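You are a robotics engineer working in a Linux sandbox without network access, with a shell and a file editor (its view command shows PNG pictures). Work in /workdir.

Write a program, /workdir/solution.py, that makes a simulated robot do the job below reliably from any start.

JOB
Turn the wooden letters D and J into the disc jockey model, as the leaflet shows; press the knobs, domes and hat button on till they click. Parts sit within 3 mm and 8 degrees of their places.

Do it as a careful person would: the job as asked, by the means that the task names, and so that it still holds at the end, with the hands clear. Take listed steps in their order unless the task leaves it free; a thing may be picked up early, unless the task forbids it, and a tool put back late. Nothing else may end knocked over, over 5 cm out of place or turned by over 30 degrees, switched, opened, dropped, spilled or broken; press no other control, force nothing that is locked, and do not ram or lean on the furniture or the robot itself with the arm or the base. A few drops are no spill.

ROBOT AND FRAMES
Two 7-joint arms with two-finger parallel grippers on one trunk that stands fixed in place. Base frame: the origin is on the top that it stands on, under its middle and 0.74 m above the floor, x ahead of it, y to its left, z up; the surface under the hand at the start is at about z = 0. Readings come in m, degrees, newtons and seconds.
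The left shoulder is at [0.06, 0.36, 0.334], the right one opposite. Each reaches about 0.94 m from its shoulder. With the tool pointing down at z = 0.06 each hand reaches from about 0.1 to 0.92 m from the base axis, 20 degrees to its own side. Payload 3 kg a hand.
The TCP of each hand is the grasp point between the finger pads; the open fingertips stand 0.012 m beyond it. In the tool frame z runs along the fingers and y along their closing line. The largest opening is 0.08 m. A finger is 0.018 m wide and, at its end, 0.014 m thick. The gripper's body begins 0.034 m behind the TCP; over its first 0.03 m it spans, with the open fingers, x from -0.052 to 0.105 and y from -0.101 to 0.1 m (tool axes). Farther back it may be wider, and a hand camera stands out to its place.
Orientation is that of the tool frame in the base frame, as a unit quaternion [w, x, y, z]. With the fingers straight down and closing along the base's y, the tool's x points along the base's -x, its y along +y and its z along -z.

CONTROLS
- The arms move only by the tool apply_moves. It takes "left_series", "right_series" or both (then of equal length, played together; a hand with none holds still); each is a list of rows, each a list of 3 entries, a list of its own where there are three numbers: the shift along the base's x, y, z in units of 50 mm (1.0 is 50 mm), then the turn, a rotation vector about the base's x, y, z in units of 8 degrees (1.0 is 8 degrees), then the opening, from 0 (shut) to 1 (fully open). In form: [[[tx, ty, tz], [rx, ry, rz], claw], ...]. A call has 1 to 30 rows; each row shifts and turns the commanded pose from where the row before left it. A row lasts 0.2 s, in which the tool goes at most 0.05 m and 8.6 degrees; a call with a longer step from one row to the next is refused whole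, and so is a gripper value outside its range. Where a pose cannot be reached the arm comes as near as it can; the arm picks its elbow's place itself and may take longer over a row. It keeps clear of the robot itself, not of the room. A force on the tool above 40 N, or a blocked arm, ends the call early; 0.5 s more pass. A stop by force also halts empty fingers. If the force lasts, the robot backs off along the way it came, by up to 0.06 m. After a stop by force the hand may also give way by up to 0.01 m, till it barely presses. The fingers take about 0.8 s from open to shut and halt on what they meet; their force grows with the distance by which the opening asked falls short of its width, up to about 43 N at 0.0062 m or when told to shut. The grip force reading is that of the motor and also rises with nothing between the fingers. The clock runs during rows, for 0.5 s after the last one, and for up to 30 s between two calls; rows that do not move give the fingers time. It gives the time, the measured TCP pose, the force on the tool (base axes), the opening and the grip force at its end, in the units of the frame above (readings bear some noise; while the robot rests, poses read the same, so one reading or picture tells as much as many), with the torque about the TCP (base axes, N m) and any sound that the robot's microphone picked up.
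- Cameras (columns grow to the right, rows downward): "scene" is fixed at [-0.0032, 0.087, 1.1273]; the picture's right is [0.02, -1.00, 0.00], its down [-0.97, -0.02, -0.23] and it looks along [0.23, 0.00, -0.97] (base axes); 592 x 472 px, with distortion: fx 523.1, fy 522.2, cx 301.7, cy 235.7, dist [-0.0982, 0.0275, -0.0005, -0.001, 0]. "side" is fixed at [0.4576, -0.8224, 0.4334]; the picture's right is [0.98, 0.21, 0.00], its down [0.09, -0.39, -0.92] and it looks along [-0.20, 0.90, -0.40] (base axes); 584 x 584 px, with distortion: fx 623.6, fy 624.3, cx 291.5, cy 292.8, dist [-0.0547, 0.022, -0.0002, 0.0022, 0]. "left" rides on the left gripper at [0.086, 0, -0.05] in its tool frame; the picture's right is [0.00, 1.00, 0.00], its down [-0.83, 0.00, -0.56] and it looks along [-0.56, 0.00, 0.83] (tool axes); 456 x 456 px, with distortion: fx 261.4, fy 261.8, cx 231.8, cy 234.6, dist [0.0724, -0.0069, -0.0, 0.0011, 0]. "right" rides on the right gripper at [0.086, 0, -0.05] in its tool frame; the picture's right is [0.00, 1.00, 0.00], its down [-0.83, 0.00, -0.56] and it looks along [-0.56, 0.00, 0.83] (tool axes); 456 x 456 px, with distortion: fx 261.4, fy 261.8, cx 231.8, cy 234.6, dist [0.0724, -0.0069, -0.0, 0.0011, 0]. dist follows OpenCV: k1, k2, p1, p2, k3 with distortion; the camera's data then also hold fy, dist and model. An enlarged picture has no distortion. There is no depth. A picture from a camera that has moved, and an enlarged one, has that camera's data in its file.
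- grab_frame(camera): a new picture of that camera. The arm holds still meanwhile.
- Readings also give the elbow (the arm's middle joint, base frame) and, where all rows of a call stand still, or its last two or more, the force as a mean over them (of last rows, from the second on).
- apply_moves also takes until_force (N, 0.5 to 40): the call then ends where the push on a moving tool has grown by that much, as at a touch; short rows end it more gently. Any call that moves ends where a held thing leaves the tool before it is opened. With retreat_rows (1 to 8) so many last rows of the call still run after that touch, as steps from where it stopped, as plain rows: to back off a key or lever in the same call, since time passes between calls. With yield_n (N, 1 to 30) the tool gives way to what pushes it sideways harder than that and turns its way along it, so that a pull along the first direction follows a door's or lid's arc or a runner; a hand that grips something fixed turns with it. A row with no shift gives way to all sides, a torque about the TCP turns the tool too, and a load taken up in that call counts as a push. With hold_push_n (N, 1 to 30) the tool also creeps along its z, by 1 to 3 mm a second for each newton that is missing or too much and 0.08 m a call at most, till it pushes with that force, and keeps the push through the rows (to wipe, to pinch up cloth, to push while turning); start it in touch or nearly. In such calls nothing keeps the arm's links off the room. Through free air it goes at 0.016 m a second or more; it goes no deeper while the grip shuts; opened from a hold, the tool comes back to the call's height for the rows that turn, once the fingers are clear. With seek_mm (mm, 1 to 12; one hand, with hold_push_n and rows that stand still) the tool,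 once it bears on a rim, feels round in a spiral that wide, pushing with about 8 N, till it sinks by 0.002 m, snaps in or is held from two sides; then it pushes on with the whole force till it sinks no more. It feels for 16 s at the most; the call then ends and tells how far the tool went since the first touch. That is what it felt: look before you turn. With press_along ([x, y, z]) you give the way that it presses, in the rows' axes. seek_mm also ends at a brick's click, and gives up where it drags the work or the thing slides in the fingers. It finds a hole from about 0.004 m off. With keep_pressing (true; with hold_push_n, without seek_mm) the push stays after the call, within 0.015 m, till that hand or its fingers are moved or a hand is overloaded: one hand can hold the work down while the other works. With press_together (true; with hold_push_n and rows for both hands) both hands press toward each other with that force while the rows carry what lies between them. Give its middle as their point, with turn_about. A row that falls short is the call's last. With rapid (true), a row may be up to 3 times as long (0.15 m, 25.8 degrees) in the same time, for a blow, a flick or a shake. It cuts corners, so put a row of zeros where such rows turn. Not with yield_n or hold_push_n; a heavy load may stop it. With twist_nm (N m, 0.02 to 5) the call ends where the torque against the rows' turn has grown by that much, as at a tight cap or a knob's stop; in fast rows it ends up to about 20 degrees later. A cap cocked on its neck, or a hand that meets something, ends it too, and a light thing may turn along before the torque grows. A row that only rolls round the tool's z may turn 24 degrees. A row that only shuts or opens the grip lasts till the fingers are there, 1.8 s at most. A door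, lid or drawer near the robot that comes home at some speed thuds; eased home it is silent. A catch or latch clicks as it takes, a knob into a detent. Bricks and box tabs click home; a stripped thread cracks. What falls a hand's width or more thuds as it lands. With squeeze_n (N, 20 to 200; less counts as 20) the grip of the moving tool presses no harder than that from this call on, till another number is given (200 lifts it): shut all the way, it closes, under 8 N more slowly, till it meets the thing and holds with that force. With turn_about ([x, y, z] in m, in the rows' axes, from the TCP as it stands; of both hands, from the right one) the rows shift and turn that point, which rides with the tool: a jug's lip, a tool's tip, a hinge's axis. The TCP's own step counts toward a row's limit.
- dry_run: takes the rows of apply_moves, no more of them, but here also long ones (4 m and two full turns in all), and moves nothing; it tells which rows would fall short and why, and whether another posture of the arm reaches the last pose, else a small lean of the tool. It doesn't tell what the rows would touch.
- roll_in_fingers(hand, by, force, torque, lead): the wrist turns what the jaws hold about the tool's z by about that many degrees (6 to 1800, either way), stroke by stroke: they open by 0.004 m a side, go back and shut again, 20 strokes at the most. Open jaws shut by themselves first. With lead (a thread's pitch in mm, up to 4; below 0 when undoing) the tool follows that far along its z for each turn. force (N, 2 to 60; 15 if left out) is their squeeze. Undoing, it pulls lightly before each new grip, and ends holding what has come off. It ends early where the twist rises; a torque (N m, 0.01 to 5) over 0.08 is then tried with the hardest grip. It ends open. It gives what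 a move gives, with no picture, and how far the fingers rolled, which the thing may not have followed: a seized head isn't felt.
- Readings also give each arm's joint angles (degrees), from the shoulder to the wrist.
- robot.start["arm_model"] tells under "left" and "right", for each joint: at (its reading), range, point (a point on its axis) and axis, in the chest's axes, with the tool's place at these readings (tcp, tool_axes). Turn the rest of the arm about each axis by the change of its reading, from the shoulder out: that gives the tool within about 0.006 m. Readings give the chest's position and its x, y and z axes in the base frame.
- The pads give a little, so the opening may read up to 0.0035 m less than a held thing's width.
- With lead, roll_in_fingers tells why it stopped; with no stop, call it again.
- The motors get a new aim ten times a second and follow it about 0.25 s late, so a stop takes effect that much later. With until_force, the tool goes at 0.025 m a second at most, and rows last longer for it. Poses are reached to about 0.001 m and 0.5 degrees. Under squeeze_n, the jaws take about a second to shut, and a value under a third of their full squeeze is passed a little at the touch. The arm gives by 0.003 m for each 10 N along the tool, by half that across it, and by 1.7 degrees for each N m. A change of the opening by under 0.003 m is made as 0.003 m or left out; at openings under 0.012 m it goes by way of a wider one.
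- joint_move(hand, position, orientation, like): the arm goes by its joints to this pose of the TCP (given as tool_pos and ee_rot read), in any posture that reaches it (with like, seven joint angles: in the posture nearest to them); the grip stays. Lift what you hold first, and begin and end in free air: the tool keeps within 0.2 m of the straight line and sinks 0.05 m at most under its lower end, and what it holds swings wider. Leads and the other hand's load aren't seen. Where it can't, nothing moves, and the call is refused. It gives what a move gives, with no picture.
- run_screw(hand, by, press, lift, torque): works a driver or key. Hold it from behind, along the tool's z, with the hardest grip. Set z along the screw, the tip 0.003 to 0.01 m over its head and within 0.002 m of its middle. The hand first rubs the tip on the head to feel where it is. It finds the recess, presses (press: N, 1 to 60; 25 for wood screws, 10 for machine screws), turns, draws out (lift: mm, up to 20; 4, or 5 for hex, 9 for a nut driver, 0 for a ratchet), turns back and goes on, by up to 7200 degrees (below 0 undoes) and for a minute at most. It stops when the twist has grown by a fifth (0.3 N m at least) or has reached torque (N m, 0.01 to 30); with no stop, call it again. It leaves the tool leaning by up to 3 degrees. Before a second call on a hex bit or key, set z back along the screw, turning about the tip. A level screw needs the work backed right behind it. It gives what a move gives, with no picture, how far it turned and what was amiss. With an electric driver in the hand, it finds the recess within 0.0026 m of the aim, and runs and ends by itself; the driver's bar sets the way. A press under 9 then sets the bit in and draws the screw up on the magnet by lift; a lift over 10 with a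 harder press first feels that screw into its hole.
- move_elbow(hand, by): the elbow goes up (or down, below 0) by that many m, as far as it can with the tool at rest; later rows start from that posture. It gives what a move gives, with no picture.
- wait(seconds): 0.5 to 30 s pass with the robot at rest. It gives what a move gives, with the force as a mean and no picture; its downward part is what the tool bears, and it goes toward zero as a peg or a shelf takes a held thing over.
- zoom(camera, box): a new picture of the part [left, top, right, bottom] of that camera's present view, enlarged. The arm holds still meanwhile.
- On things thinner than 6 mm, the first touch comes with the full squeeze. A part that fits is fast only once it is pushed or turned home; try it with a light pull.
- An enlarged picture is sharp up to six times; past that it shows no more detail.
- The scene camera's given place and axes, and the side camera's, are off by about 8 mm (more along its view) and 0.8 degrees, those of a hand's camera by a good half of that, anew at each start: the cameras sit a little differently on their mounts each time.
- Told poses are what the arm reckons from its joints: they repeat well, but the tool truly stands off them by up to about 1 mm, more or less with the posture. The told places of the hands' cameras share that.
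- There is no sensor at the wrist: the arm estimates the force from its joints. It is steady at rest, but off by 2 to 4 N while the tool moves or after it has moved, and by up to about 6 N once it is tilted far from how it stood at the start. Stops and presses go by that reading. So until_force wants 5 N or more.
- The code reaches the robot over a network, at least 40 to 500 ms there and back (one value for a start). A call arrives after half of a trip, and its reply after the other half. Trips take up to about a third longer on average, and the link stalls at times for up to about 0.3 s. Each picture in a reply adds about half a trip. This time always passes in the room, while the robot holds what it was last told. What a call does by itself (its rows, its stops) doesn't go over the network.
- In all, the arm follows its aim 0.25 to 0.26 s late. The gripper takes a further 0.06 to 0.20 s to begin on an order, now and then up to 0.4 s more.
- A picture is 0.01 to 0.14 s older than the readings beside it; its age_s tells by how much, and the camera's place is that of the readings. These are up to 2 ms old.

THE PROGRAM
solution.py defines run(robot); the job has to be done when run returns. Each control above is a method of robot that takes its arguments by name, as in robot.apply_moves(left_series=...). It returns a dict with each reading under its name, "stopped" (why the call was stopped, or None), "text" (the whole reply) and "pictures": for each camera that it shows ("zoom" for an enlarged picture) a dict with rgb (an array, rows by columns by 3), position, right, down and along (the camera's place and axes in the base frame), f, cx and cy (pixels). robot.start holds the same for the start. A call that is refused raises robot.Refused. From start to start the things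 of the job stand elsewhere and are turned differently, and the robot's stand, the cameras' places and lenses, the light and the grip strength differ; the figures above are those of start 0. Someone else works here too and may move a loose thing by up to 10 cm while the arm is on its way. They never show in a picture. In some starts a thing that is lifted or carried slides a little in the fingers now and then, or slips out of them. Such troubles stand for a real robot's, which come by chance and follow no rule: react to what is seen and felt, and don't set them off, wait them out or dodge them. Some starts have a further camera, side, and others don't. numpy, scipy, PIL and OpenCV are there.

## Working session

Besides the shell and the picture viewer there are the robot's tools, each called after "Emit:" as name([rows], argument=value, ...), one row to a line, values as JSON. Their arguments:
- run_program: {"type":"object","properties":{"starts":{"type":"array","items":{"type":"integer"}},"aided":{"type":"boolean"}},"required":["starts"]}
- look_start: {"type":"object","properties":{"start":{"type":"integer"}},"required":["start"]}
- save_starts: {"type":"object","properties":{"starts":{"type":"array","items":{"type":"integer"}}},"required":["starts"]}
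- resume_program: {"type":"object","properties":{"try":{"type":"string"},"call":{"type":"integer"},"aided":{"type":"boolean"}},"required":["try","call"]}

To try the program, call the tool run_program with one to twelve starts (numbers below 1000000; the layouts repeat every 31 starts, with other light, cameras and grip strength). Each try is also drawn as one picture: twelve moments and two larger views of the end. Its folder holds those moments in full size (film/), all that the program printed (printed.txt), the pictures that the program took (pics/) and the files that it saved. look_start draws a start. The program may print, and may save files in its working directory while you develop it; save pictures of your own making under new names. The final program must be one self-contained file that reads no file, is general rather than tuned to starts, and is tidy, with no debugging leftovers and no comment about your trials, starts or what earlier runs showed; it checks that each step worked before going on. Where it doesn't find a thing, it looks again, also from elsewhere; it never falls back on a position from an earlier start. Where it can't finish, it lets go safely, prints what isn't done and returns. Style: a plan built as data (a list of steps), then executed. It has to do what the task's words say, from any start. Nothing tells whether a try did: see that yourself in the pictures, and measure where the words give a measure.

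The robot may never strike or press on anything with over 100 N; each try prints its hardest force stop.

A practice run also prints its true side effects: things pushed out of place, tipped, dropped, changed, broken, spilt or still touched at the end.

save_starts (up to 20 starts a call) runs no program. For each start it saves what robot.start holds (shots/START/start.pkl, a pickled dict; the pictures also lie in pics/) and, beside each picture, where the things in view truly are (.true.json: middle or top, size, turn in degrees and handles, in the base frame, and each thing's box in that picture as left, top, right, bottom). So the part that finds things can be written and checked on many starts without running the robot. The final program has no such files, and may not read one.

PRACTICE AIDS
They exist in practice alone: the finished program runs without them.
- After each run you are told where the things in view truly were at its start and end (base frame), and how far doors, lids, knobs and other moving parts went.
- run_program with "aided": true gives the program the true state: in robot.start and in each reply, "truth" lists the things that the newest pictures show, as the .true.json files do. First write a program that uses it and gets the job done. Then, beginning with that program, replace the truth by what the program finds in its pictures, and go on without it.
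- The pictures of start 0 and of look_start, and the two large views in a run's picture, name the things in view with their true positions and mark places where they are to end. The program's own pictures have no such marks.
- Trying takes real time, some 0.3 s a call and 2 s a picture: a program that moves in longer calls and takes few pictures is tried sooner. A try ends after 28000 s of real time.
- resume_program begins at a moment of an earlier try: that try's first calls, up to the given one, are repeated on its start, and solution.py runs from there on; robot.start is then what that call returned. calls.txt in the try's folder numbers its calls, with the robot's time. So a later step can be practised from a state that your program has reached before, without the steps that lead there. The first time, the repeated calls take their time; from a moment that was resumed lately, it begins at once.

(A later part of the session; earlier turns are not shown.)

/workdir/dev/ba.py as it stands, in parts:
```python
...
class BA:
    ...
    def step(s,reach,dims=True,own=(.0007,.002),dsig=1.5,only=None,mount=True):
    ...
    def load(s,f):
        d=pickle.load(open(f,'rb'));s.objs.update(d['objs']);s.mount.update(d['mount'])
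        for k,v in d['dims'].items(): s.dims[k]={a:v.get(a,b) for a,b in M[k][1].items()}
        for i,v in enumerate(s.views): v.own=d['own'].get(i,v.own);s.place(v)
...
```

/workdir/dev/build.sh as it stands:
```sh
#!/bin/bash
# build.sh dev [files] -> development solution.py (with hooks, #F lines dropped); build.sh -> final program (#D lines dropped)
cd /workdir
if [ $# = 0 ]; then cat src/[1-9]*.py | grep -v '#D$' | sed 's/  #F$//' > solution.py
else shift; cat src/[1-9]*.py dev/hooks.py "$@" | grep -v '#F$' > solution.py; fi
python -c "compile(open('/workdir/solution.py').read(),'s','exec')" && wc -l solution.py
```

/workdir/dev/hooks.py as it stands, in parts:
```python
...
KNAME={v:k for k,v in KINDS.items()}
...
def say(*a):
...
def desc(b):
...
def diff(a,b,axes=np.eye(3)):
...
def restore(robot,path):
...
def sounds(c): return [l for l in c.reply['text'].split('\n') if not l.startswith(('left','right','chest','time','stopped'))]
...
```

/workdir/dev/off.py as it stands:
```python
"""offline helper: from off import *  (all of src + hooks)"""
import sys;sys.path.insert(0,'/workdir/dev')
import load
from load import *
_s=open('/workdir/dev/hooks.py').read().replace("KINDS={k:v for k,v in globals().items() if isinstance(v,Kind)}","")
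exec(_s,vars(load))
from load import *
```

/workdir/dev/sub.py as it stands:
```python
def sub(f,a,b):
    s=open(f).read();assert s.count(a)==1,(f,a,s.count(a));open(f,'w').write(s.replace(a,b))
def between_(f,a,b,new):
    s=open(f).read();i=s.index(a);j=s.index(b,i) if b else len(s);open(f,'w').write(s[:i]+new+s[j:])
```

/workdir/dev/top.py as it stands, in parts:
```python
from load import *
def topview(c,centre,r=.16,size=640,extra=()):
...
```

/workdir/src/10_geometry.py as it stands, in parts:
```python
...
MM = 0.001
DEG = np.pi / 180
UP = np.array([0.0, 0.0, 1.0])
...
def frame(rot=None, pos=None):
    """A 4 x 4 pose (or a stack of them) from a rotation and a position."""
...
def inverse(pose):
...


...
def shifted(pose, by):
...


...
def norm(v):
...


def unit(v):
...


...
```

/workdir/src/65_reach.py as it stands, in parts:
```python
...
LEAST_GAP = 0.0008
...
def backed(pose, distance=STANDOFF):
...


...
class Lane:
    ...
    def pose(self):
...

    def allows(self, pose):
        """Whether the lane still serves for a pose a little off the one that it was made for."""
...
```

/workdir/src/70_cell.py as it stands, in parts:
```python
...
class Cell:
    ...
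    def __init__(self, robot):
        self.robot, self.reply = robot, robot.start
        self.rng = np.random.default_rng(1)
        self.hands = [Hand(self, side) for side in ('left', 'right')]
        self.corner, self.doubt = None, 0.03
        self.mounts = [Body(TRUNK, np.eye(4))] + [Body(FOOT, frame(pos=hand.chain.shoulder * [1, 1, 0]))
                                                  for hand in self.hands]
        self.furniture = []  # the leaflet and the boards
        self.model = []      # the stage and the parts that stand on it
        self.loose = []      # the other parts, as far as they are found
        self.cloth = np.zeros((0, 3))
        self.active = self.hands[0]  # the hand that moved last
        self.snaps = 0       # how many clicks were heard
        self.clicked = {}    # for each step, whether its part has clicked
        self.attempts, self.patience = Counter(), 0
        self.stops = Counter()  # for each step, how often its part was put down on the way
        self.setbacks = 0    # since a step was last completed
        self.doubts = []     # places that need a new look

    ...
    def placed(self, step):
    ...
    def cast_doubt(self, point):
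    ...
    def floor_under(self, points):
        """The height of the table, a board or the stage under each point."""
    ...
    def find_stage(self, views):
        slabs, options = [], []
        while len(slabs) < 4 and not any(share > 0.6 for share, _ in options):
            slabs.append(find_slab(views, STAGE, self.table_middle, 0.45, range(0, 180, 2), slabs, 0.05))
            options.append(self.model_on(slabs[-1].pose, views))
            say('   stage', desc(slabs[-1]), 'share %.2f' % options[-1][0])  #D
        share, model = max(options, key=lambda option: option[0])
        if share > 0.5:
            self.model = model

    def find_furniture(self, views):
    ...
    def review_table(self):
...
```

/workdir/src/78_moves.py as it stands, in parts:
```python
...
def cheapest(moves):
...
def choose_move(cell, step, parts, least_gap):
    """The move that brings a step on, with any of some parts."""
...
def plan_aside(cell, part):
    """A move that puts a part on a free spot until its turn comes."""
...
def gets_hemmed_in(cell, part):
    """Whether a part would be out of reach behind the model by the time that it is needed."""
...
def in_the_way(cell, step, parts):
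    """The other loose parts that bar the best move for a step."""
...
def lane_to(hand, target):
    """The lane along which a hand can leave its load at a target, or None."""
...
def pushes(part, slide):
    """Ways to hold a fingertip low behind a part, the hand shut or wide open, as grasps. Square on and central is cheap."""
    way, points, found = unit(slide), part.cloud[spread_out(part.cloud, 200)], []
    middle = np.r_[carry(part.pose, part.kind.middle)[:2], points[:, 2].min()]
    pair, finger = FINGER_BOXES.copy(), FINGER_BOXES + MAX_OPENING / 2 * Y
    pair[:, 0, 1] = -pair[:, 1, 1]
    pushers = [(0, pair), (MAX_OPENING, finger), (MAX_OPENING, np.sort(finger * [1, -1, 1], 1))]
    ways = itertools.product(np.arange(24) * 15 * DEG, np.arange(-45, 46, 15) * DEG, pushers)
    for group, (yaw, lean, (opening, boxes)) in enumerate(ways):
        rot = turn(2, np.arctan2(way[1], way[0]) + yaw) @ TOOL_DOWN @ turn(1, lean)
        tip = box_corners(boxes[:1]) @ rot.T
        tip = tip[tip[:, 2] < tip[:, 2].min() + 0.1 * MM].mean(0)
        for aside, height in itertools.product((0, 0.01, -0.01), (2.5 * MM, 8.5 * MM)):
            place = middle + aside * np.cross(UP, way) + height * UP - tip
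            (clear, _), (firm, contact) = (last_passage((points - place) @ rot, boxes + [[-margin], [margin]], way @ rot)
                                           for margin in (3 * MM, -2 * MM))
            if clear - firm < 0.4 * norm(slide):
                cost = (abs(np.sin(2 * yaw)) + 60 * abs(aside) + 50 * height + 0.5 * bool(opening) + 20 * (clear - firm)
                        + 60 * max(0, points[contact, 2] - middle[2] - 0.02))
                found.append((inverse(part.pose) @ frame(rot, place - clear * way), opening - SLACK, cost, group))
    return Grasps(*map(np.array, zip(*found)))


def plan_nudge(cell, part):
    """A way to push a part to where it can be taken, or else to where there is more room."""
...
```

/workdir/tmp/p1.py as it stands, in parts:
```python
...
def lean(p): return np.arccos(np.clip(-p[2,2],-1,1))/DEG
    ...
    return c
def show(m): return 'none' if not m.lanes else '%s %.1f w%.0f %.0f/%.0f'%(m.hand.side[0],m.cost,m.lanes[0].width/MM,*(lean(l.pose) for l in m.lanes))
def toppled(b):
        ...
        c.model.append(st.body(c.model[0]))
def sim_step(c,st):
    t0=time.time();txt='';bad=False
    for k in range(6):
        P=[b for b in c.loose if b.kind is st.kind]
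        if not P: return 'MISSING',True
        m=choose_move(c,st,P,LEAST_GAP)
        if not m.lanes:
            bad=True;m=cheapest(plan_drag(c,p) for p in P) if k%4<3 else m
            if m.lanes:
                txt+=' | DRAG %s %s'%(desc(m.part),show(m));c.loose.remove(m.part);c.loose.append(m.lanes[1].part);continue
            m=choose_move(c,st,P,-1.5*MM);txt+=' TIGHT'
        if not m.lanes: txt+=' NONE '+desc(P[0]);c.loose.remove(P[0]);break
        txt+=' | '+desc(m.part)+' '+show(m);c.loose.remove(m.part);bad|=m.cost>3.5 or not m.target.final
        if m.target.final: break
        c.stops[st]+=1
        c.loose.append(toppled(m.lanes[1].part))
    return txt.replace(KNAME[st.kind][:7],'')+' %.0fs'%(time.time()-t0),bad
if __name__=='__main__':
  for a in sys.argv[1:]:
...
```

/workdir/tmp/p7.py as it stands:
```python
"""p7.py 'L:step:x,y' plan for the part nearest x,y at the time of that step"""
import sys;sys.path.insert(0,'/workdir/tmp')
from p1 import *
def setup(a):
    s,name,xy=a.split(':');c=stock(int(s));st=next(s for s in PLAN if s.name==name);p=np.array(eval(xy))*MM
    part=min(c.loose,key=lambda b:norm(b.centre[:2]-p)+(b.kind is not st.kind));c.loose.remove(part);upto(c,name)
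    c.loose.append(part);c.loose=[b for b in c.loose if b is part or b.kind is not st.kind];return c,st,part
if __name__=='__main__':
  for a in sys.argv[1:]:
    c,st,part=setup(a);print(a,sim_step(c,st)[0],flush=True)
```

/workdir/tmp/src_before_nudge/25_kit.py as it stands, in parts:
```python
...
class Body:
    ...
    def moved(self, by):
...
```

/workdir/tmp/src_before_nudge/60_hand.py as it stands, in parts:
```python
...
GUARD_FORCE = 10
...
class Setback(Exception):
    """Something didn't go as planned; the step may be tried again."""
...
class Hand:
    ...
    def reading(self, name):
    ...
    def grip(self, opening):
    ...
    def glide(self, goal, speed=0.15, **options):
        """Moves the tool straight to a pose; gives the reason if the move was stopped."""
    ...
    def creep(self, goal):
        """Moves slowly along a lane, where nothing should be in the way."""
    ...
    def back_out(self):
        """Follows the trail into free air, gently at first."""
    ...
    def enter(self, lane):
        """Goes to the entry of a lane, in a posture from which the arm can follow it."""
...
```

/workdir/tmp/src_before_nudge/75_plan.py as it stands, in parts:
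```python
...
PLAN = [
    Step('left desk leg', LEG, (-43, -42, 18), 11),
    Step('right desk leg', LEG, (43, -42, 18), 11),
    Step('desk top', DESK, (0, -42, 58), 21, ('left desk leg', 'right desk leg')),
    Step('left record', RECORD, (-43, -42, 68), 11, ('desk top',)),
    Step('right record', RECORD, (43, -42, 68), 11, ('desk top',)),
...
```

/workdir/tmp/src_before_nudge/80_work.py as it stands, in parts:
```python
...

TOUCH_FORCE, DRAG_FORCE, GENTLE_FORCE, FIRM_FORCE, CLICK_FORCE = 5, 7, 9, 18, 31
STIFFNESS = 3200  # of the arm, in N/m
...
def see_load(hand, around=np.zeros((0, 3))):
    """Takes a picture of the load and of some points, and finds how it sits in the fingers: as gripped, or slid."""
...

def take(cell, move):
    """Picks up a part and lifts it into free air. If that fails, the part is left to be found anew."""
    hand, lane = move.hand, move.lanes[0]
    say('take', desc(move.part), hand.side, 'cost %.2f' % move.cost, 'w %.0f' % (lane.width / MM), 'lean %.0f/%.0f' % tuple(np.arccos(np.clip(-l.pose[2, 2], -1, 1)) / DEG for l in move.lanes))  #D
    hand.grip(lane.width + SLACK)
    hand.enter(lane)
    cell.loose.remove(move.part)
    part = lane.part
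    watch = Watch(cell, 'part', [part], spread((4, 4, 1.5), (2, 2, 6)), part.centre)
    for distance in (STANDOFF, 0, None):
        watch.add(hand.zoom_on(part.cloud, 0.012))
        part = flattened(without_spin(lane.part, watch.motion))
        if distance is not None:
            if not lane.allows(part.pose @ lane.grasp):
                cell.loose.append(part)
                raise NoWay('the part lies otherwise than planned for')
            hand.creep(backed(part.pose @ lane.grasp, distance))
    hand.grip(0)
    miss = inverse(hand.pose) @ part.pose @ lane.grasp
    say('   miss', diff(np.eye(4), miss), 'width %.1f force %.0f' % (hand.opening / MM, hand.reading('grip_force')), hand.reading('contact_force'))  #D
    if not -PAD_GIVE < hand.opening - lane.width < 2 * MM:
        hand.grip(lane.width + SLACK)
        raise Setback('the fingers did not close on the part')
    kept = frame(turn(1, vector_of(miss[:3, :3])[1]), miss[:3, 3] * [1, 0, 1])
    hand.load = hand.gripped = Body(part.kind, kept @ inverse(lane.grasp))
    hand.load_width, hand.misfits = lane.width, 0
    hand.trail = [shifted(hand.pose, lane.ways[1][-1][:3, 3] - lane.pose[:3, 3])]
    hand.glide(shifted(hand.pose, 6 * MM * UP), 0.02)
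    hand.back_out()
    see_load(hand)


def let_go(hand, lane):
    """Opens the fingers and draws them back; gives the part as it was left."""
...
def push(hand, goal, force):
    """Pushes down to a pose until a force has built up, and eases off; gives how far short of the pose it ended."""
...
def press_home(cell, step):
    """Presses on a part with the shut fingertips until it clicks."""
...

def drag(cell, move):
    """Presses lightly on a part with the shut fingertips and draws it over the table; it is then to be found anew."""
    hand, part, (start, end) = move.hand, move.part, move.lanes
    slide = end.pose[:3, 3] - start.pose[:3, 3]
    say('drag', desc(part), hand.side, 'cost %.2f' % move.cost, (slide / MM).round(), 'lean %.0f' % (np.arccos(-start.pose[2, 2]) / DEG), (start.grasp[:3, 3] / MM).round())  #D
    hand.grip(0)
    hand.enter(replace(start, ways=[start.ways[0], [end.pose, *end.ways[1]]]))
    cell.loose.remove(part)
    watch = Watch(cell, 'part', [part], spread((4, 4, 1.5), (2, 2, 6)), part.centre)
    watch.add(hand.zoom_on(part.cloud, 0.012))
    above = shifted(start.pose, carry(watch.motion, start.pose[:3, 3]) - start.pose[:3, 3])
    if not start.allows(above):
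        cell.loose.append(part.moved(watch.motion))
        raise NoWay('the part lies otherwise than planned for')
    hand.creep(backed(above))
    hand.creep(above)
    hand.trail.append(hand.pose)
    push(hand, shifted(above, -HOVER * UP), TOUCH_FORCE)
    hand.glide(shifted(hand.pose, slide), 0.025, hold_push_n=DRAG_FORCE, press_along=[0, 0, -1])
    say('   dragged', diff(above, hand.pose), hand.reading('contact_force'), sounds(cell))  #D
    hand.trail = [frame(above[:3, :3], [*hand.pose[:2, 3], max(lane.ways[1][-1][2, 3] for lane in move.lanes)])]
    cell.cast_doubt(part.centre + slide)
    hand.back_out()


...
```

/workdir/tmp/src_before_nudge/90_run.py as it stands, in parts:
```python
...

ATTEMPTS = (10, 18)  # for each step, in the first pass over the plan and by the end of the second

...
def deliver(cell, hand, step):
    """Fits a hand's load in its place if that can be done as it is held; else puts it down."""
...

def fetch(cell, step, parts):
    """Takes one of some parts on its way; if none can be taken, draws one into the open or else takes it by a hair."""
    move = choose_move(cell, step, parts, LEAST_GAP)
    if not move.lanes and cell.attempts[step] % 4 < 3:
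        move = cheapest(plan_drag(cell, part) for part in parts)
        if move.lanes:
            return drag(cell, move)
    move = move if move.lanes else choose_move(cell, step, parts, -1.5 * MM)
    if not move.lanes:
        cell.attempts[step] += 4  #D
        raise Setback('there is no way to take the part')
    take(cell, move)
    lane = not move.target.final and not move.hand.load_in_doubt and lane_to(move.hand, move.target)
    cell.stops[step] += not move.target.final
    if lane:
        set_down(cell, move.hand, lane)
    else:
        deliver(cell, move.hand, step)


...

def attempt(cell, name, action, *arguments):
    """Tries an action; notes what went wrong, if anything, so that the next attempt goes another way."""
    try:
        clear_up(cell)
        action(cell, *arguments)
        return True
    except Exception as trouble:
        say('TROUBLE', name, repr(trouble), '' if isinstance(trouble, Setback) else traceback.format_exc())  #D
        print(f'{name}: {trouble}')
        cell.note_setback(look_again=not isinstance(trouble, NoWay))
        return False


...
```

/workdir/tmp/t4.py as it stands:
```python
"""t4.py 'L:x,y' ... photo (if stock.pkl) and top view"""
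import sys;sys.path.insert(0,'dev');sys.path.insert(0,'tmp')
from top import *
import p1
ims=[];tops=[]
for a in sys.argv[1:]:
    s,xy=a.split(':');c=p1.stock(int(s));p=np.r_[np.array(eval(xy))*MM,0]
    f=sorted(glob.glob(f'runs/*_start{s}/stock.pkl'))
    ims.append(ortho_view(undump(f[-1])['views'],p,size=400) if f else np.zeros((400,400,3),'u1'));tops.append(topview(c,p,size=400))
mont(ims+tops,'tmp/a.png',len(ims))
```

```bash
cd /workdir; cat > /tmp/ed.py <<'EOF'
from sub import *
f='src/78_moves.py'
sub(f,"            if clear - firm < 0.4 * norm(slide):","            if firm > max(clear - 0.4 * norm(slide), -1):")
open(f,'a').write('''

def plan_rescue(cell, step):
    """A move that brings out a part of a later step which the growing model would hem in, if there is one."""
    for part in cell.loose:
        if part.kind is not step.kind and part not in cell.vetted and cell.rescues < 6:
            cell.vetted.append(part)
            if gets_hemmed_in(cell, part):
                cell.rescues += 1
                move = plan_aside(cell, part)
                move = move if move.lanes else plan_nudge(cell, part)
                if move.lanes:
                    return move


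def plan_fetch(cell, step, parts):
    """The move for one of some parts; failing that, one that makes room for it, or one that passes by a hair."""
    move = choose_move(cell, step, parts, LEAST_GAP)
    if not move.lanes and cell.attempts[step] % 4 < 3:
        move = cheapest(plan_aside(cell, other) for other in in_the_way(cell, step, parts))
        move = move if move.lanes else cheapest(plan_nudge(cell, part) for part in parts)
    move = move if move.lanes else choose_move(cell, step, parts, -1.5 * MM)
    if not move.lanes:
        cell.attempts[step] += 4  #D
        raise Setback('there is no way to take the part')
    return move
''')
f='src/70_cell.py'
sub(f,'''        self.setbacks = 0    # since''','''        self.vetted = []     # the loose parts that were checked for getting hemmed in by the model
        self.rescues = 0     # how many of them had to be moved early
        self.setbacks = 0    # since''')
f='src/80_work.py'
sub(f,"TOUCH_FORCE, DRAG_FORCE, GENTLE_FORCE, FIRM_FORCE, CLICK_FORCE = 5, 7, 9, 18, 31","TOUCH_FORCE, GENTLE_FORCE, FIRM_FORCE, CLICK_FORCE = 5, 9, 18, 31")
sub(f,'''def take(cell, move):
    """Picks up a part and lifts it into free air. If that fails, the part is left to be found anew."""
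    hand, lane = move.hand, move.lanes[0]
    say('take', desc(move.part), hand.side, 'cost %.2f' % move.cost, 'w %.0f' % (lane.width / MM), 'lean %.0f/%.0f' % tuple(np.arccos(np.clip(-l.pose[2, 2], -1, 1)) / DEG for l in move.lanes))  #D
''','''def close_in(cell, move):
    """Brings a hand to a part, picture by picture, and strikes it off the loose ones; gives it as last seen."""
    hand, lane = move.hand, move.lanes[0]
    say('nudge' if lane.slide.any() else 'take', desc(move.part), hand.side, 'cost %.2f' % move.cost, 'w %.0f' % (lane.width / MM), 'lean', *('%.0f' % (np.arccos(np.clip(-l.pose[2, 2], -1, 1)) / DEG) for l in move.lanes), (lane.slide / MM).round() if lane.slide.any() else '' if move.target.final else 'aside')  #D
''')
sub(f,'''            hand.creep(backed(part.pose @ lane.grasp, distance))
    hand.grip(0)
''','''            hand.creep(backed(part.pose @ lane.grasp, distance))
    return part


def take(cell, move):
    """Picks up a part and lifts it into free air. If that fails, the part is left to be found anew."""
    hand, lane, part = move.hand, move.lanes[0], close_in(cell, move)
    hand.grip(0)
''')
between_(f,"def drag(cell, move):","",'''def nudge(cell, move):
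    """Pushes a part over the table with a fingertip; it is then to be found anew."""
    hand, lane, part = move.hand, move.lanes[0], close_in(cell, move)
    hand.glide(shifted(hand.pose, lane.slide), 0.025, until_force=GUARD_FORCE)
    say('   nudged', diff(lane.pose, hand.pose), hand.reading('contact_force'), sounds(cell))  #D
    eased = shifted(hand.pose, -3 * MM * unit(lane.slide))
    hand.trail = [shifted(eased, (lane.ways[1][-1][2, 3] - eased[2, 3]) * UP), eased]
    hand.shunned.append(lane.pose)
    cell.cast_doubt(part.centre + lane.slide)
    hand.back_out()


def set_down(cell, hand, lane):
    """Lowers the load onto a free spot until it touches and lets go; it is then to be found anew."""
    hand.enter(lane)
    see_load(hand)
    goal = lane.part.pose @ inverse(hand.load.pose)
    goal = goal if lane.allows(goal) and not hand.load_in_doubt else lane.pose
    hand.trail.append(hand.pose)
    if not hand.glide(shifted(goal, 0.012 * UP), 0.025, until_force=GUARD_FORCE):
        push(hand, goal, TOUCH_FORCE)
    cell.cast_doubt(let_go(hand, lane).centre)
    hand.back_out()
''')
f='src/90_run.py'
sub(f,"ATTEMPTS = (10, 18)","ATTEMPTS = (16, 24)")
between_(f,"def fetch(cell","def attempt(",'''def carry_out(cell, move, step):
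    """Pushes a part, or takes it and leaves it at its target."""
    if move.lanes[0].slide.any():
        nudge(cell, move)
        return
    take(cell, move)
    if not move.target.final and move.part.kind is step.kind:
        cell.stops[step] += 1
    lane = not move.target.final and not move.hand.load_in_doubt and lane_to(move.hand, move.target)
    if lane:
        set_down(cell, move.hand, lane)
    else:
        deliver(cell, move.hand, step)


def advance(cell, step):
    """Does the next thing that a step calls for. A part that has fallen on the stage is taken before its twin."""
    holding, parts = [hand for hand in cell.hands if hand.load], [part for part in cell.loose if part.kind is step.kind]
    if holding:
        deliver(cell, holding[0], step)
    elif cell.placed(step):
        press_home(cell, step)
    elif parts:
        fallen = [part for part in parts if cell.floor_under(part.centre) > 10 * MM]
        carry_out(cell, plan_rescue(cell, step) or plan_fetch(cell, step, fallen or parts), step)
    else:
        cell.review_table()


''')
f='tmp/p1.py'
between_(f,"def sim_step","if __name__",'''def sim_step(c,st):
    t0=time.time();txt='';bad=False
    for k in range(8):
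        P=[b for b in c.loose if b.kind is st.kind]
        if not P: return 'MISSING',True
        c.attempts[st]=k
        try: r=plan_rescue(c,st);m=r or plan_fetch(c,st,P)
        except Setback: txt+=' NONE '+desc(P[0]);c.loose.remove(P[0]);bad=True;break
        if r: txt+=' | RESCUE'
        c.loose.remove(m.part);sl=m.lanes[0].slide
        if sl.any():
            bad=True;txt+=' | NUDGE %s %s %s'%(desc(m.part),show(m),(sl/MM).round());c.loose.append(m.part.moved(frame(pos=.85*sl)));continue
        txt+=' | '+desc(m.part)+' '+show(m);bad|=m.cost>3.5 or not m.target.final
        if m.target.final: break
        c.stops[st]+=m.part.kind is st.kind
        c.loose.append(toppled(m.lanes[1].part))
    return txt.replace(KNAME[st.kind][:7],'')+' %.0fs'%(time.time()-t0),bad
''')
sub(f,"def show(m): return 'none' if not m.lanes else '%s %.1f w%.0f %.0f/%.0f'%(m.hand.side[0],m.cost,m.lanes[0].width/MM,*(lean(l.pose) for l in m.lanes))","def show(m): return 'none' if not m.lanes else '%s %.1f w%.0f %s'%(m.hand.side[0],m.cost,m.lanes[0].width/MM,'/'.join('%.0f'%lean(l.pose) for l in m.lanes))")
sub('tmp/p7.py',"    c,st,part=setup(a);print","    c,st,part=setup(a);c.rescues=9;print")
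EOF
PYTHONPATH=dev python /tmp/ed.py; cat dev/hooks.py; cat tmp/pl/c.txt tmp/pl/d.txt | cut -c1-230
```

```text
# ---- development hooks
import pickle,time,os,types,traceback
np.set_printoptions(suppress=True,linewidth=200,precision=3)
KINDS={k:v for k,v in globals().items() if isinstance(v,Kind)}
KNAME={v:k for k,v in KINDS.items()}
def pack(o):
    if isinstance(o,View): return dict(_='view',raw=o.raw,focal=o.focal,middle=o.middle,told=o.told,riders=pack(o.riders),balls=o.balls,cam=id(o.camera),corr=o.camera.correction,cov=o.camera.covariance,gain=o.camera.gain)
    if isinstance(o,Body): return dict(_='body',kind=KNAME[o.kind],pose=o.pose,step=o.step and o.step.name)
    if isinstance(o,Kind): return dict(_='kind',kind=KNAME[o])
    if isinstance(o,(list,tuple)): return [pack(x) for x in o]
    if isinstance(o,dict): return {k:pack(x) for k,x in o.items()}
    return o
def unbody(o):
    if isinstance(o,list): return [unbody(x) for x in o]
    return o and Body(KINDS[o['kind']],o['pose'],next((s for s in PLAN if s.name==o.get('step')),None))
def dump(name,**kw): pickle.dump(pack(kw),open(name+'.pkl','wb'))
T0=time.time();CALLS=[0];CELL=[]
LOG=[None]
def say(*a):
    if LOG[0] is None: LOG[0]=open('log.txt','a') if '/runs/' in os.getcwd() else __import__('sys').stdout
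    print('[%4.0f|%4.0f|%4.0f|%d]'%(CELL[0].reply['time'],time.time()-T0,time.process_time(),CALLS[0]),*a,flush=True,file=LOG[0])
def desc(b):
    R=b.pose[:3,:3];return '%s(%.0f,%.0f,%.1f)y%.0f%s'%(KNAME[b.kind][:7],*(b.centre/MM),np.arctan2(R[1,0],R[0,0])/DEG,'' if R[2,2]>.999 else '^%.0f'%(np.arccos(R[2,2])/DEG))
def diff(a,b,axes=np.eye(3)):
    return '%s mm %s deg'%(((b[:3,3]-a[:3,3])@axes/MM).round(2),(vector_of(b[:3,:3]@a[:3,:3].T)@axes/DEG).round(1))
_init=Cell.__init__
def init(self,robot): _init(self,robot);CELL[:]=[self]
Cell.__init__=init
_call=Cell.call
def call(self,name,**kw):
    def note(ok):
        if name=='joint_move': pickle.dump(dict(kw,ok=ok,before=before,after={h.side:h.q for h in self.hands},opening={h.side:h.opening for h in self.hands},t=self.reply['time']),open('moves.pkl','ab'))
    before={h.side:h.q for h in self.hands}
    try: r=_call(self,name,**kw)
    except self.robot.Refused as e: say('   refused',name,str(e)[:90]);note(False);raise
    note(True)
    CALLS[0]+=1;return r
Cell.call=call
def checkpoint(c,name):
    if not os.path.exists('start.pkl'): pickle.dump(c.start0 if hasattr(c,'start0') else c.robot.start,open('start.pkl','wb'))
    dump('cp_'+name,calls=CALLS[0],clicked=[s.name for s,v in c.clicked.items() if v],reply={k:v for k,v in c.reply.items() if k!='pictures'},corner=c.corner,doubt=c.doubt,cloth=c.cloth,furniture=c.furniture,model=c.model,loose=c.loose,
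         hands=[dict(cam=vars(h.camera),offsets=np.array(h.offsets),asked=h.asked_opening,parked=h.parked,drift=h.drift,load=h.load,width=h.load_width) for h in c.hands])
def restore(robot,path):
    d=pickle.load(open(path,'rb'));st=pickle.load(open(os.path.dirname(path)+'/start.pkl','rb'))
    c=Cell(types.SimpleNamespace(start=st));c.start0=st;CALLS[0]=d['calls']
    if robot: c.robot=robot
    c.reply=d['reply'];c.corner,c.doubt,c.cloth=d['corner'],d['doubt'],d['cloth'];c.furniture,c.model,c.loose=(unbody(d[k]) for k in ('furniture','model','loose'))
    c.clicked={s:s.name in d.get('clicked',[s.name]) for s in PLAN}
    for h,s in zip(c.hands,d['hands']):
        h.calibrated=True
        vars(h.camera).update(s['cam']);h.offsets=list(s['offsets']);h.asked_opening,h.parked,h.drift,h.load,h.load_width=s['asked'],s['parked'],s['drift'],unbody(s['load']),s['width']
    return c
KIT=[s.kind for s in PLAN]
KEPT=[0]
def keep(view,bodies,others):
    if '/runs/' not in os.getcwd(): return
    im=np.clip(view.rgb,0,255).astype('u1').copy()
    for b in bodies:
        e=visible_edges(view,b,[o for o in list(bodies)+list(others) if o is not b],300)
        for p in view.project(carry(b.pose,e.points(b.shape)))[0]: cv2.circle(im,tuple(np.round(p*8).astype(int)),7,(255,0,0) if b.kind is HEADPHONES else (0,255,255),-1,cv2.LINE_AA,3)
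    os.makedirs('ov',exist_ok=True);KEPT[0]+=1
    cv2.imwrite('ov/%04d_%d.jpg'%(CALLS[0],KEPT[0]),im[...,::-1],[1,85])
    pickle.dump(pack(dict(view=view,bodies=list(bodies),others=list(others))),open('ov/%04d_%d.pkl'%(CALLS[0],KEPT[0]),'wb'))
def sounds(c): return [l for l in c.reply['text'].split('\n') if not l.startswith(('left','right','chest','time','stopped'))]
def resumed(robot):
    return RESUME and restore(robot,'/workdir/runs/%s/cp_%s.pkl'%RESUME)
RESUME=None
layout 0 173s
  desk top | (256,403,14.6)y90 l 5.5 w54 15/15 5s
  right record | (34,499,3.6)y94 l 4.2 w42 45/45 2s
  reaching arm | DRAG (206,-285,11.5)y-89 r 4.8 w0 45/45 | (185,-208,11.5)y-89 l 3.8 w10 15/15 7s
  raised arm | DRAG (486,-144,8.1)y-124^91 r 2.7 w0 15/15 | (517,-260,8.1)y-124^91 l 4.4 w10 0/90 6s
  hat button | (264,-65,7.6)y168^89 l 5.2 w15 15/15 | (480,-320,7.5)y-150^90 r 2.0 w15 45/45 8s
  left speaker | (390,457,41.1)y105 l 4.6 w44 15/15 | (400,0,35.0)y60 r 1.7 w40 0/0 62s
  right speaker | (442,350,38.7)y-103^9 l 4.6 w44 9/0 | (400,0,35.0)y-120 r 1.8 w40 15/15 44s
layout 1 126s
  mixer | (76,191,9.9)y33 r 4.8 w28 15/15 | (380,180,16.5)y120 l 0.9 w48 0/0 44s
  raised arm | DRAG (220,-44,7.5)y-174^90 l 1.5 w0 0/0 | (181,-34,7.5)y-174^90 l 5.8 w13 4/4 | (387,280,8.3)y101^90 l 2.9 w10 45/45 20s
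```

```bash
cd /workdir; pkill -f tmp/p1.py; (timeout 560 python tmp/p7.py '20:raised arm:621,-206' '6:raised arm:529,-255' '16:raised arm:381,-351' '11:raised arm:409,-186' > tmp/o1.txt 2>&1 &); timeout 560 python tmp/p7.py '0:reaching arm:206,-285' '0:raised arm:486,-144'  '1:raised arm:220,-44' '31:hat button:264,-65' '16:hat button:93,-40' 2>&1 | cut -c1-300; sleep 5; cat tmp/o1.txt | cut -c1-300
```

```text
Traceback (most recent call last):
  File "/workdir/tmp/p7.py", line 10, in <module>
    c,st,part=setup(a);c.rescues=9;print(a,sim_step(c,st)[0],flush=True)
                                           ~~~~~~~~^^^^^^
  File "/workdir/tmp/p1.py", line 28, in sim_step
    try: r=plan_rescue(c,st);m=r or plan_fetch(c,st,P)
                                    ~~~~~~~~~~^^^^^^^^
  File "/workdir/dev/../src/78_moves.py", line 262, in plan_fetch
    move = choose_move(cell, step, parts, LEAST_GAP)
  File "/workdir/dev/../src/78_moves.py", line 99, in choose_move
    goal, options = final_target(cell, step), [takings for part in parts if (takings := takings_of(cell, part, least_gap))]
                                                                                        ~~~~~~~~~~^^^^^^^^^^^^^^^^^^^^^^^
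  File "/workdir/dev/../src/78_moves.py", line 40, in takings_of
    return [site for site in sites if best_lanes([site], haste=HASTY)[1]]
                                      ~~~~~~~~~~^^^^^^^^^^^^^^^^^^^^^
  File "/workdir/dev/../src/65_reach.py", line 248, in best_lanes
    site.refine(entries[site])
    ~~~~~~~~~~~^^^^^^^^^^^^^^^
  File "/workdir/dev/../src/65_reach.py", line 174, in refine
    rise = self.check_arm(entry) if entry in self.lanes else self.check_hand(entry)
                                                             ~~~~~~~~~~~~~~~^^^^^^^
  File "/workdir/dev/../src/65_reach.py", line 209, in check_hand
    return worst + self.blindness(part, pose, width)
                   ~~~~~~~~~~~~~~^^^^^^^^^^^^^^^^^^^
  File "/workdir/dev/../src/65_reach.py", line 220, in blindness
    return 0.8 * np.mean(nearest_depth(self.around + screens, eye, points - eye) < 0.93)
                         ~~~~~~~~~~~~~^^^^^^^^^^^^^^^^^^^^^^^^^^^^^^^^^^^^^^^^^^
  File "/workdir/dev/../src/40_edges.py", line 103, in nearest_depth
    depths = [trace_body(body, eye, rays)[0] for body in in_the_way(bodies, eye, rays)]
                                                         ~~~~~~~~~~^^^^^^^^^^^^^^^^^^^
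  File "/workdir/dev/../src/78_moves.py", line 126, in in_the_way
    with cell.supposing(cell.model, parts):
         ^^^^^^^^^^^^^^
AttributeError: 'list' object has no attribute 'supposing'
Traceback (most recent call last):
  File "/workdir/tmp/p7.py", line 10, in <module>
    c,st,part=setup(a);c.rescues=9;print(a,sim_step(c,st)[0],flush=True)
                                           ~~~~~~~~^^^^^^
  File "/workdir/tmp/p1.py", line 28, in sim_step
    try: r=plan_rescue(c,st);m=r or plan_fetch(c,st,P)
                                    ~~~~~~~~~~^^^^^^^^
  File "/workdir/dev/../src/78_moves.py", line 265, in plan_fetch
    move = move if move.lanes else cheapest(plan_nudge(cell, part) for part in parts)
                                   ~~~~~~~~^^^^^^^^^^^^^^^^^^^^^^^^^^^^^^^^^^^^^^^^^^
  File "/workdir/dev/../src/78_moves.py", line 33, in cheapest
    return min(moves, key=lambda move: move.cost, default=Move())
  File "/workdir/dev/../src/78_moves.py", line 265, in <genexpr>
    move = move if move.lanes else cheapest(plan_nudge(cell, part) for part in parts)
                                            ~~~~~~~~~~^^^^^^^^^^^^
  File "/workdir/dev/../src/78_moves.py", line 239, in plan_nudge
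    cost, lanes = best_lanes([site], best.cost - 0.5, 600, 0.2)
                  ~~~~~~~~~~^^^^^^^^^^^^^^^^^^^^^^^^^^^^^^^^^^^
  File "/workdir/dev/../src/65_reach.py", line 248, in best_lanes
    site.refine(entries[site])
    ~~~~~~~~~~~^^^^^^^^^^^^^^^
  File "/workdir/dev/../src/65_reach.py", line 174, in refine
    rise = self.check_arm(entry) if entry in self.lanes else self.check_hand(entry)
                                                             ~~~~~~~~~~~~~~~^^^^^^^
  File "/workdir/dev/../src/65_reach.py", line 209, in check_hand
    return worst + self.blindness(part, pose, width)
                   ~~~~~~~~~~~~~~^^^^^^^^^^^^^^^^^^^
  File "/workdir/dev/../src/65_reach.py", line 220, in blindness
    return 0.8 * np.mean(nearest_depth(self.around + screens, eye, points - eye) < 0.93)
                         ~~~~~~~~~~~~~^^^^^^^^^^^^^^^^^^^^^^^^^^^^^^^^^^^^^^^^^^
  File "/workdir/dev/../src/40_edges.py", line 103, in nearest_depth
    depths = [trace_body(body, eye, rays)[0] for body in in_the_way(bodies, eye, rays)]
                                                         ~~~~~~~~~~^^^^^^^^^^^^^^^^^^^
  File "/workdir/dev/../src/78_moves.py", line 126, in in_the_way
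    with cell.supposing(cell.model, parts):
         ^^^^^^^^^^^^^^
AttributeError: 'list' object has no attribute 'supposing'
```

```bash
cd /workdir; sed -i 's/in_the_way/blockers/' src/78_moves.py; cat >> dev/build.sh <<'EOF'
cat src/[1-9]*.py | grep -oE '^(def|class) \w+|^[A-Z_]+ =' | sed 's/^def //;s/^class //' | sort | uniq -d | sed 's/^/DUPLICATE /'
EOF
dev/build.sh dev; (timeout 560 python tmp/p7.py '20:raised arm:621,-206' '6:raised arm:529,-255' '16:raised arm:381,-351' '11:raised arm:409,-186' > tmp/o1.txt 2>&1 &); timeout 560 python tmp/p7.py '0:reaching arm:206,-285' '0:raised arm:486,-144'  '1:raised arm:220,-44' '31:hat button:264,-65' '16:hat button:93,-40' 2>&1 | cut -c1-300|tail -20; sleep 5; cat tmp/o1.txt | cut -c1-300|tail
```

```text
3140 solution.py
0:reaching arm:206,-285  | HEAD(233,-339,29.9)y14 l 4.1 w20 15/15 | (206,-285,11.5)y-89 l 4.4 w10 30/30 14s
0:raised arm:486,-144  | NUDGE (486,-144,8.1)y-124^91 r 2.9 w72 30 [ 21. -21.   0.] | (504,-162,8.1)y-124^91 l 9.4 w13 26/12 | (374,-44,8.3)y-49^90 l 4.1 w10 45/45 71s
1:raised arm:220,-44  | SPEAKER(316,-2,40.6)y119 r 4.3 w40 0/0 | NUDGE (220,-44,7.5)y-174^90 l 3.0 w72 15 [-29.   8.   0.] | (195,-38,7.5)y-174^90 r 6.2 w13 4/4 | (287,80,14.3)y101^90 l 2.9 w10 45/45 27s
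31:hat button:264,-65  | (264,-65,7.6)y168^89 l 5.2 w15 15/15 | (480,-320,7.5)y-150^90 r 2.0 w15 45/45 8s
16:hat button:93,-40  | NUDGE (93,-40,6.4)y60 r 2.1 w72 45 [ 53. -91.   0.] | (137,-117,6.4)y60 l 0.8 w15 0/0 4s
20:raised arm:621,-206  | NUDGE (621,-206,8.8)y114^90 r 2.5 w72 30 [-75.   0.   0.] | (557,-206,8.8)y114^90 r 6.2 w13 4/4 | (500,-307,8.3)y11^90 r 3.0 w10 45/45 36s
6:raised arm:529,-255  | HEAD(469,-173,35.5)y-23 l 3.9 w20 0/0 | (529,-255,7.9)y-157^90 r 6.9 w13 4/4 | (186,124,8.3)y131^90 r 3.8 w10 45/45 77s
```

```bash
cd /workdir; grep -n -A60 "== hat button 0" runs/030_start31/log.txt | grep -v -E "examine|forget" | cut -c1-200 | head -60; cat tmp/o1.txt | cut -c1-300|tail -2; python tmp/t4.py 0:264,-65 2>&1 | tail -3; ls runs/030_start31/ov | tail -30 | tr '\n' ' '
```

```text
389:[1658|2798| 444|876] == hat button 0
390-[1658|2800| 446|876] drag BUTTON(280,-13,9.0)y164^81 left cost 1.08 [ 87. -50.   0.] lean 15 [-11.  26.  13.]
391-[1665|2808| 446|881]    watch [-1.47  0.33  1.26] mm [ 1.7 -0.6  0.2] deg share 0.97 last 0.97 of 56 sd [0.35 0.37 0.7 ]
392-[1672|2822| 446|884]    push 5 True [ 0.08 -0.58  0.33] mm [-0.1  0.1  0.2] deg [ 1.3 -0.8  1.6] ['stops so far: 2, the hardest at 40 N']
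393-[1677|2861| 446|885]    dragged [ 86.18 -50.38 -18.57] mm [0.1 0.2 0.1] deg [-1.7  1.6  6.6] ['stops so far: 2, the hardest at 40 N']
394-[1680|2864| 446|886] == hat button 1
395-[1680|2864| 446|886] review [ 0.367 -0.063  0.   ]
396-[1693|2879| 447|892]    model [ 4.93 -8.2  -0.38] mm [ 0.  -0.   2.5] deg share 0.90 of 2163
397-[1700|2889| 447|896]    verify headphones [ 0.6  -0.8   0.24] mm [ 0.1 -0.1  0.6] deg views 2 share 0.97 of 803 colour 0.89 rival 0.00
398-[1713|2907| 448|901]    verify raised arm [0.17 0.24 1.21] mm [1.3 4.1 2.2] deg views 2 share 0.92 of 213 colour 0.96 rival 0.28
399-[1720|2916| 449|906]    verify reaching arm [0.48 0.53 0.16] mm [ 5.3 -0.8  2.7] deg views 2 share 0.63 of 230 colour 0.88 rival 0.59
400-[1727|2924| 450|910]    verify reaching arm [ 0.12 -1.33  1.44] mm [4.9 0.1 2.4] deg views 4 share 0.76 of 446 colour 0.95 rival 0.32
401-[1727|2924| 450|910]    verify front knob [ 0.26  0.14 -0.22] mm [-0.5 -0.8  0.3] deg views 1 share 0.91 of 56 colour 1.00 rival 0.00
402-[1733|2933| 451|914]    verify rear knob [ 0.59 -1.1   0.64] mm [-0.1 -1.2 -0.1] deg views 2 share 0.95 of 158 colour 0.82 rival 0.00
403-[1733|2933| 451|914]    verify right record [-0.11  0.01 -0.26] mm [-1.5 -0.9 -0.6] deg views 2 share 0.90 of 242 colour 0.74 rival 0.00
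404-[1733|2933| 451|914]    verify left record [ 0.45  0.16 -0.8 ] mm [-1.1 -0.3 -0.3] deg views 1 share 0.99 of 66 colour 0.81 rival 0.00
408-[1753|2966| 458|922] drag BUTTON(279,-16,7.7)y-10^88 left cost 1.99 [ 87. -50.   0.] lean 15 [-22. -19.  12.]
409-[1765|2978| 458|927]    watch [ 0.27 -0.35  0.63] mm [-0.2 -0.2 -0.7] deg share 0.93 last 0.93 of 80 sd [0.33 0.4  0.49]
410-[1772|2991| 458|930]    push 5 True [-0.3  -0.85  2.69] mm [ 0.1 -0.2  0.2] deg [2.  1.9 1.5] ['stops so far: 2, the hardest at 40 N']
411-[1777|3025| 458|931]    dragged [ 85.2  -51.05 -16.31] mm [-0.1  0.1  0.2] deg [-2.3  4.4  8. ] ['stops so far: 2, the hardest at 40 N']
412-[1779|3028| 458|932] == hat button 2
413-[1779|3028| 458|932] review [ 0.366 -0.066  0.   ]
414-[1791|3043| 459|938]    model [ 1.62 -4.   -0.12] mm [-0.  -0.   1.6] deg share 0.87 of 2384
415-[1799|3053| 459|942]    verify headphones [ 0.45 -0.35  0.16] mm [ 0.2 -0.   0.8] deg views 2 share 0.97 of 802 colour 0.89 rival 0.00
416-[1811|3068| 460|947]    verify raised arm [-0.12  0.65  1.27] mm [0.9 4.3 2.1] deg views 2 share 0.93 of 227 colour 0.97 rival 0.21
417-[1817|3075| 461|951]    verify reaching arm [ 0.06 -1.18  1.81] mm [ 4.2 -1.1  2.4] deg views 2 share 0.98 of 250 colour 0.92 rival 0.22
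418-[1817|3076| 461|951]    verify front knob [ 0.2   0.04 -0.19] mm [-0.8 -0.1 -0. ] deg views 1 share 0.88 of 65 colour 1.00 rival 0.00
419-[1817|3076| 461|951]    verify rear knob [ 0.52  0.04 -0.08] mm [ 0.1 -0.3  0.1] deg views 1 share 0.97 of 29 colour 0.92 rival 0.00
420-[1817|3076| 461|951]    verify right record [-0.21 -0.02 -0.35] mm [-0.  -0.6 -0.1] deg views 2 share 0.93 of 241 colour 0.72 rival 0.00
421-[1817|3076| 461|951]    verify left record [ 0.37  0.13 -0.63] mm [-0.9 -0.2 -0.4] deg views 1 share 0.99 of 102 colour 0.84 rival 0.00
425-[1837|3106| 469|959] drag BUTTON(279,-16,7.6)y168^89 left cost 3.52 [ 87. -50.   0.] lean 30 [24. 17.  9.]
426-[1845|3114| 469|963]    watch [-0.32  0.42  1.31] mm [ 0.9 -0.3  0.2] deg share 0.99 last 0.99 of 43 sd [0.3  0.35 0.67]
427-[1852|3126| 469|966]    push 5 True [-0.36 -0.56  1.99] mm [-0.1 -0.1 -0. ] deg [0.8 1.7 2.4] ['stops so far: 2, the hardest at 40 N']
428-[1857|3153| 469|967]    dragged [ 85.14 -50.36 -17.01] mm [-0.1 -0.   0.1] deg [-2.9  3.7  8.1] ['stops so far: 2, the hardest at 40 N']
429-[1860|3157| 469|968] == hat button 3
430-[1860|3157| 469|968] review [ 0.366 -0.066  0.   ]
431-[1869|3168| 469|974]    model [ 0.19  0.02 -0.06] mm [-0.  -0.   0.2] deg share 0.89 of 2826
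432-[1877|3177| 470|978]    verify headphones [ 0.37 -0.49  0.5 ] mm [ 0.1 -0.   0.6] deg views 2 share 0.97 of 784 colour 0.89 rival 0.00
433-[1890|3193| 471|983]    verify raised arm [0.03 0.47 1.41] mm [1.  4.2 2. ] deg views 2 share 0.94 of 228 colour 0.97 rival 0.24
434-[1895|3202| 471|987]    verify reaching arm [-0.07 -1.3   1.88] mm [ 4.2 -1.1  2.2] deg views 2 share 0.99 of 250 colour 0.93 rival 0.19
435-[1895|3202| 472|987]    verify front knob [-0.02  0.05  0.13] mm [-1.  -0.4 -0.1] deg views 1 share 0.93 of 67 colour 0.99 rival 0.00
436-[1895|3202| 472|987]    verify rear knob [ 0.2  -0.01  0.04] mm [ 0.1 -0.1  0.3] deg views 1 share 0.91 of 27 colour 0.92 rival 0.00
437-[1895|3202| 472|987]    verify right record [-0.31  0.09 -0.43] mm [ 0.2 -0.3 -0.5] deg views 3 share 0.95 of 449 colour 0.74 rival 0.00
438-[1895|3202| 472|987]    verify left record [ 0.17  0.15 -0.4 ] mm [-1.  -0.3 -0. ] deg views 1 share 0.99 of 90 colour 0.81 rival 0.00
441-[1908|3231| 487|991] take BUTTON(279,-16,7.3)y163^87 left cost 7.90 w 15 lean 15/15
442-[1928|3250| 487|995]    watch [0.04 0.1  1.13] mm [ 2.5 -0.4 -0.9] deg share 0.97 last 0.97 of 37 sd [0.31 0.42 0.79]
443-[1931|3254| 487|997]    watch [-0.01  0.4   1.35] mm [ 3.3 -0.4 -0.8] deg share 0.97 last 1.00 of 27 sd [0.23 0.36 0.64]
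444-[1934|3257| 487|998] TROUBLE hat button Setback('the left hand met something') 
445-[1934|3257| 487|998] == hat button 4
446-[1938|3261| 487|1001] review [ 0.277 -0.024  0.   ]
447-[1951|3276| 488|1007]    model [ 0.35 -0.69  0.22] mm [ 0.  -0.   0.2] deg share 0.83 of 5614
448-[1958|3285| 489|1011]    verify headphones [0.13 0.3  0.11] mm [-0.  -0.   0.4] deg views 2 share 0.95 of 701 colour 0.94 rival 0.00
449-[1958|3285| 489|1011]    verify raised arm [0.05 1.1  0.92] mm [1.1 4.  2. ] deg views 3 share 0.96 of 272 colour 0.94 rival 0.43
20:raised arm:621,-206  | NUDGE (621,-206,8.8)y114^90 r 2.5 w72 30 [-75.   0.   0.] | (557,-206,8.8)y114^90 r 6.2 w13 4/4 | (500,-307,8.3)y11^90 r 3.0 w10 45/45 36s
6:raised arm:529,-255  | HEAD(469,-173,35.5)y-23 l 3.9 w20 0/0 | (529,-255,7.9)y-157^90 r 6.9 w13 4/4 | (186,124,8.3)y131^90 r 3.8 w10 45/45 77s
1665_414.jpg 1665_414.pkl 1665_415.jpg 1665_415.pkl 1665_416.jpg 1665_416.pkl 1665_417.jpg 1665_417.pkl 1665_418.jpg 1665_418.pkl 1671_419.jpg 1671_419.pkl 1671_420.jpg 1671_420.pkl 1671_421.jpg 1671_421.pkl 1671_422.jpg 1671_422.pkl 1671_423.jpg 1671_423.pkl 1671_424.jpg 1671_424.pkl 1671_425.jpg 1671_425.pkl 1671_426.jpg 1671_426.pkl 1671_427.jpg 1671_427.pkl 1676_428.jpg 1676_428.pkl 
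```

```bash
cd /workdir; cat > tmp/p8.py <<'EOF'
"""p8.py RUN_DIR CP step: plan the step from a checkpoint; top view to tmp/a.png"""
import sys;sys.path.insert(0,'/workdir/tmp')
from p1 import *
from top import topview
c=restore(None,'runs/%s/cp_%s.pkl'%tuple(sys.argv[1:3]));st=next(s for s in PLAN if s.name==sys.argv[3]);c.rescues=9
P=[b for b in c.loose if b.kind is st.kind];print([desc(p) for p in P])
cv2.imwrite('tmp/a.png',topview(c,P[0].centre,.12)[...,::-1])
print(sim_step(c,st)[0])
EOF
timeout 560 python tmp/p8.py 030_start31 s14 'hat button'; cat tmp/o1.txt | cut -c1-300|tail -2
```

```text
['BUTTON(280,-13,9.0)y164^81']
 | NUDGE (280,-13,9.0)y164^81 l 2.3 w-8 45 [ 78. -45.   0.] | (346,-52,9.0)y164^81 l 2.1 w15 6/75 4s
6:raised arm:529,-255  | HEAD(469,-173,35.5)y-23 l 3.9 w20 0/0 | (529,-255,7.9)y-157^90 r 6.9 w13 4/4 | (186,124,8.3)y131^90 r 3.8 w10 45/45 77s
16:raised arm:381,-351  | NUDGE (381,-351,8.3)y161^90 r 1.5 w72 0 [120.   0.   0.] | (483,-351,8.3)y161^90 r 6.3 w13 11/11 | (400,-27,8.3)y169^90 l 2.9 w10 45/45 39s
```

View /workdir/tmp/a.png

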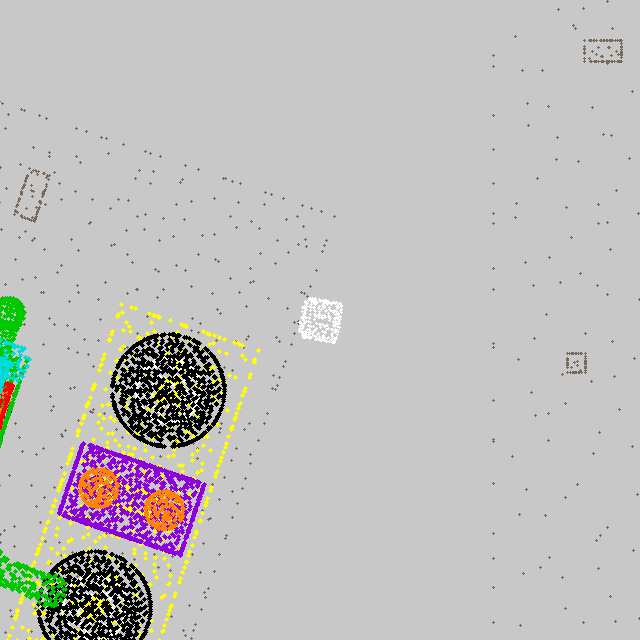

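```bash
cd /workdir; pkill -f tmp/p7.py; cat > /tmp/ed.py <<'EOF'
from sub import *
sub('src/70_cell.py',"            self.model = model\n","            self.model, self.vetted = model, []\n")
EOF
PYTHONPATH=dev python /tmp/ed.py; (timeout 570 python tmp/p1.py 8 12 > tmp/o1.txt 2>&1 &); timeout 560 python tmp/p7.py '11:raised arm:409,-186' '26:raised arm:472,-205' '26:headphones:523,-236' '7:raised arm:572,-311' 2>&1 | cut -c1-300|tail -20; sleep 5; cat tmp/o1.txt | cut -c1-300|tail -22
```

```text
11:raised arm:409,-186  | NUDGE (409,-186,8.7)y19^89 r 1.3 w-8 15 [26. 15.  0.] | (431,-174,8.7)y19^89 r 7.2 w13 11/11 | (384,286,14.3)y-41^90 l 4.1 w10 45/45 28s
26:raised arm:472,-205  | (472,-205,7.6)y-89^91 l 3.7 w10 30/60 6s
26:headphones:523,-236  | NUDGE (523,-236,10.4)y74^95 r 3.7 w72 45 [ 38. -65.   0.] | (555,-291,10.4)y74^95 r 6.0 w6 5/5 | (360,256,17.0)y0^95 l 2.6 w68 35/60 89s
7:raised arm:572,-311  | NUDGE (572,-311,7.6)y164^89 r 2.6 w72 15 [-42. -42.   0.] | (536,-348,7.6)y164^89 r 6.2 w10 0/0 | (267,177,14.3)y71^90 l 2.9 w10 45/45 32s
```

```bash
cd /workdir; sleep 240; cat tmp/o1.txt | cut -c1-300|tail -22; pgrep -f tmp/p1.py
```

```text
layout 8 384s
  left desk leg | RESCUE | NUDGE RECORD(197,341,4.7)y-92 r 4.2 w72 15 [15. 26.  0.] | (372,540,36.8)y121 l 1.3 w24 30/30 139s
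  right record NONE (209,363,4.7)y-92 15s
  mixer | (191,633,14.4)y-100^9 l 5.5 w28 6/15 | (380,-60,16.5)y90 r 0.9 w48 0/0 56s
  trousers | (535,-96,11.9)y95^90 r 5.1 w38 15/15 | (560,-185,12.0)y180^90 r 2.0 w38 45/45 58s
  raised arm | HEAD(189,152,31.1)y-163 r 3.3 w20 0/0 | (88,115,8.9)y-82^90 r 6.7 w13 4/4 | (183,7,8.3)y161^90 r 2.9 w10 45/45 67s
  right speaker | (570,529,35.0)y-124 l 4.6 w44 0/0 | (340,-80,41.0)y30 r 1.4 w40 30/30 4s
21853
21857
```

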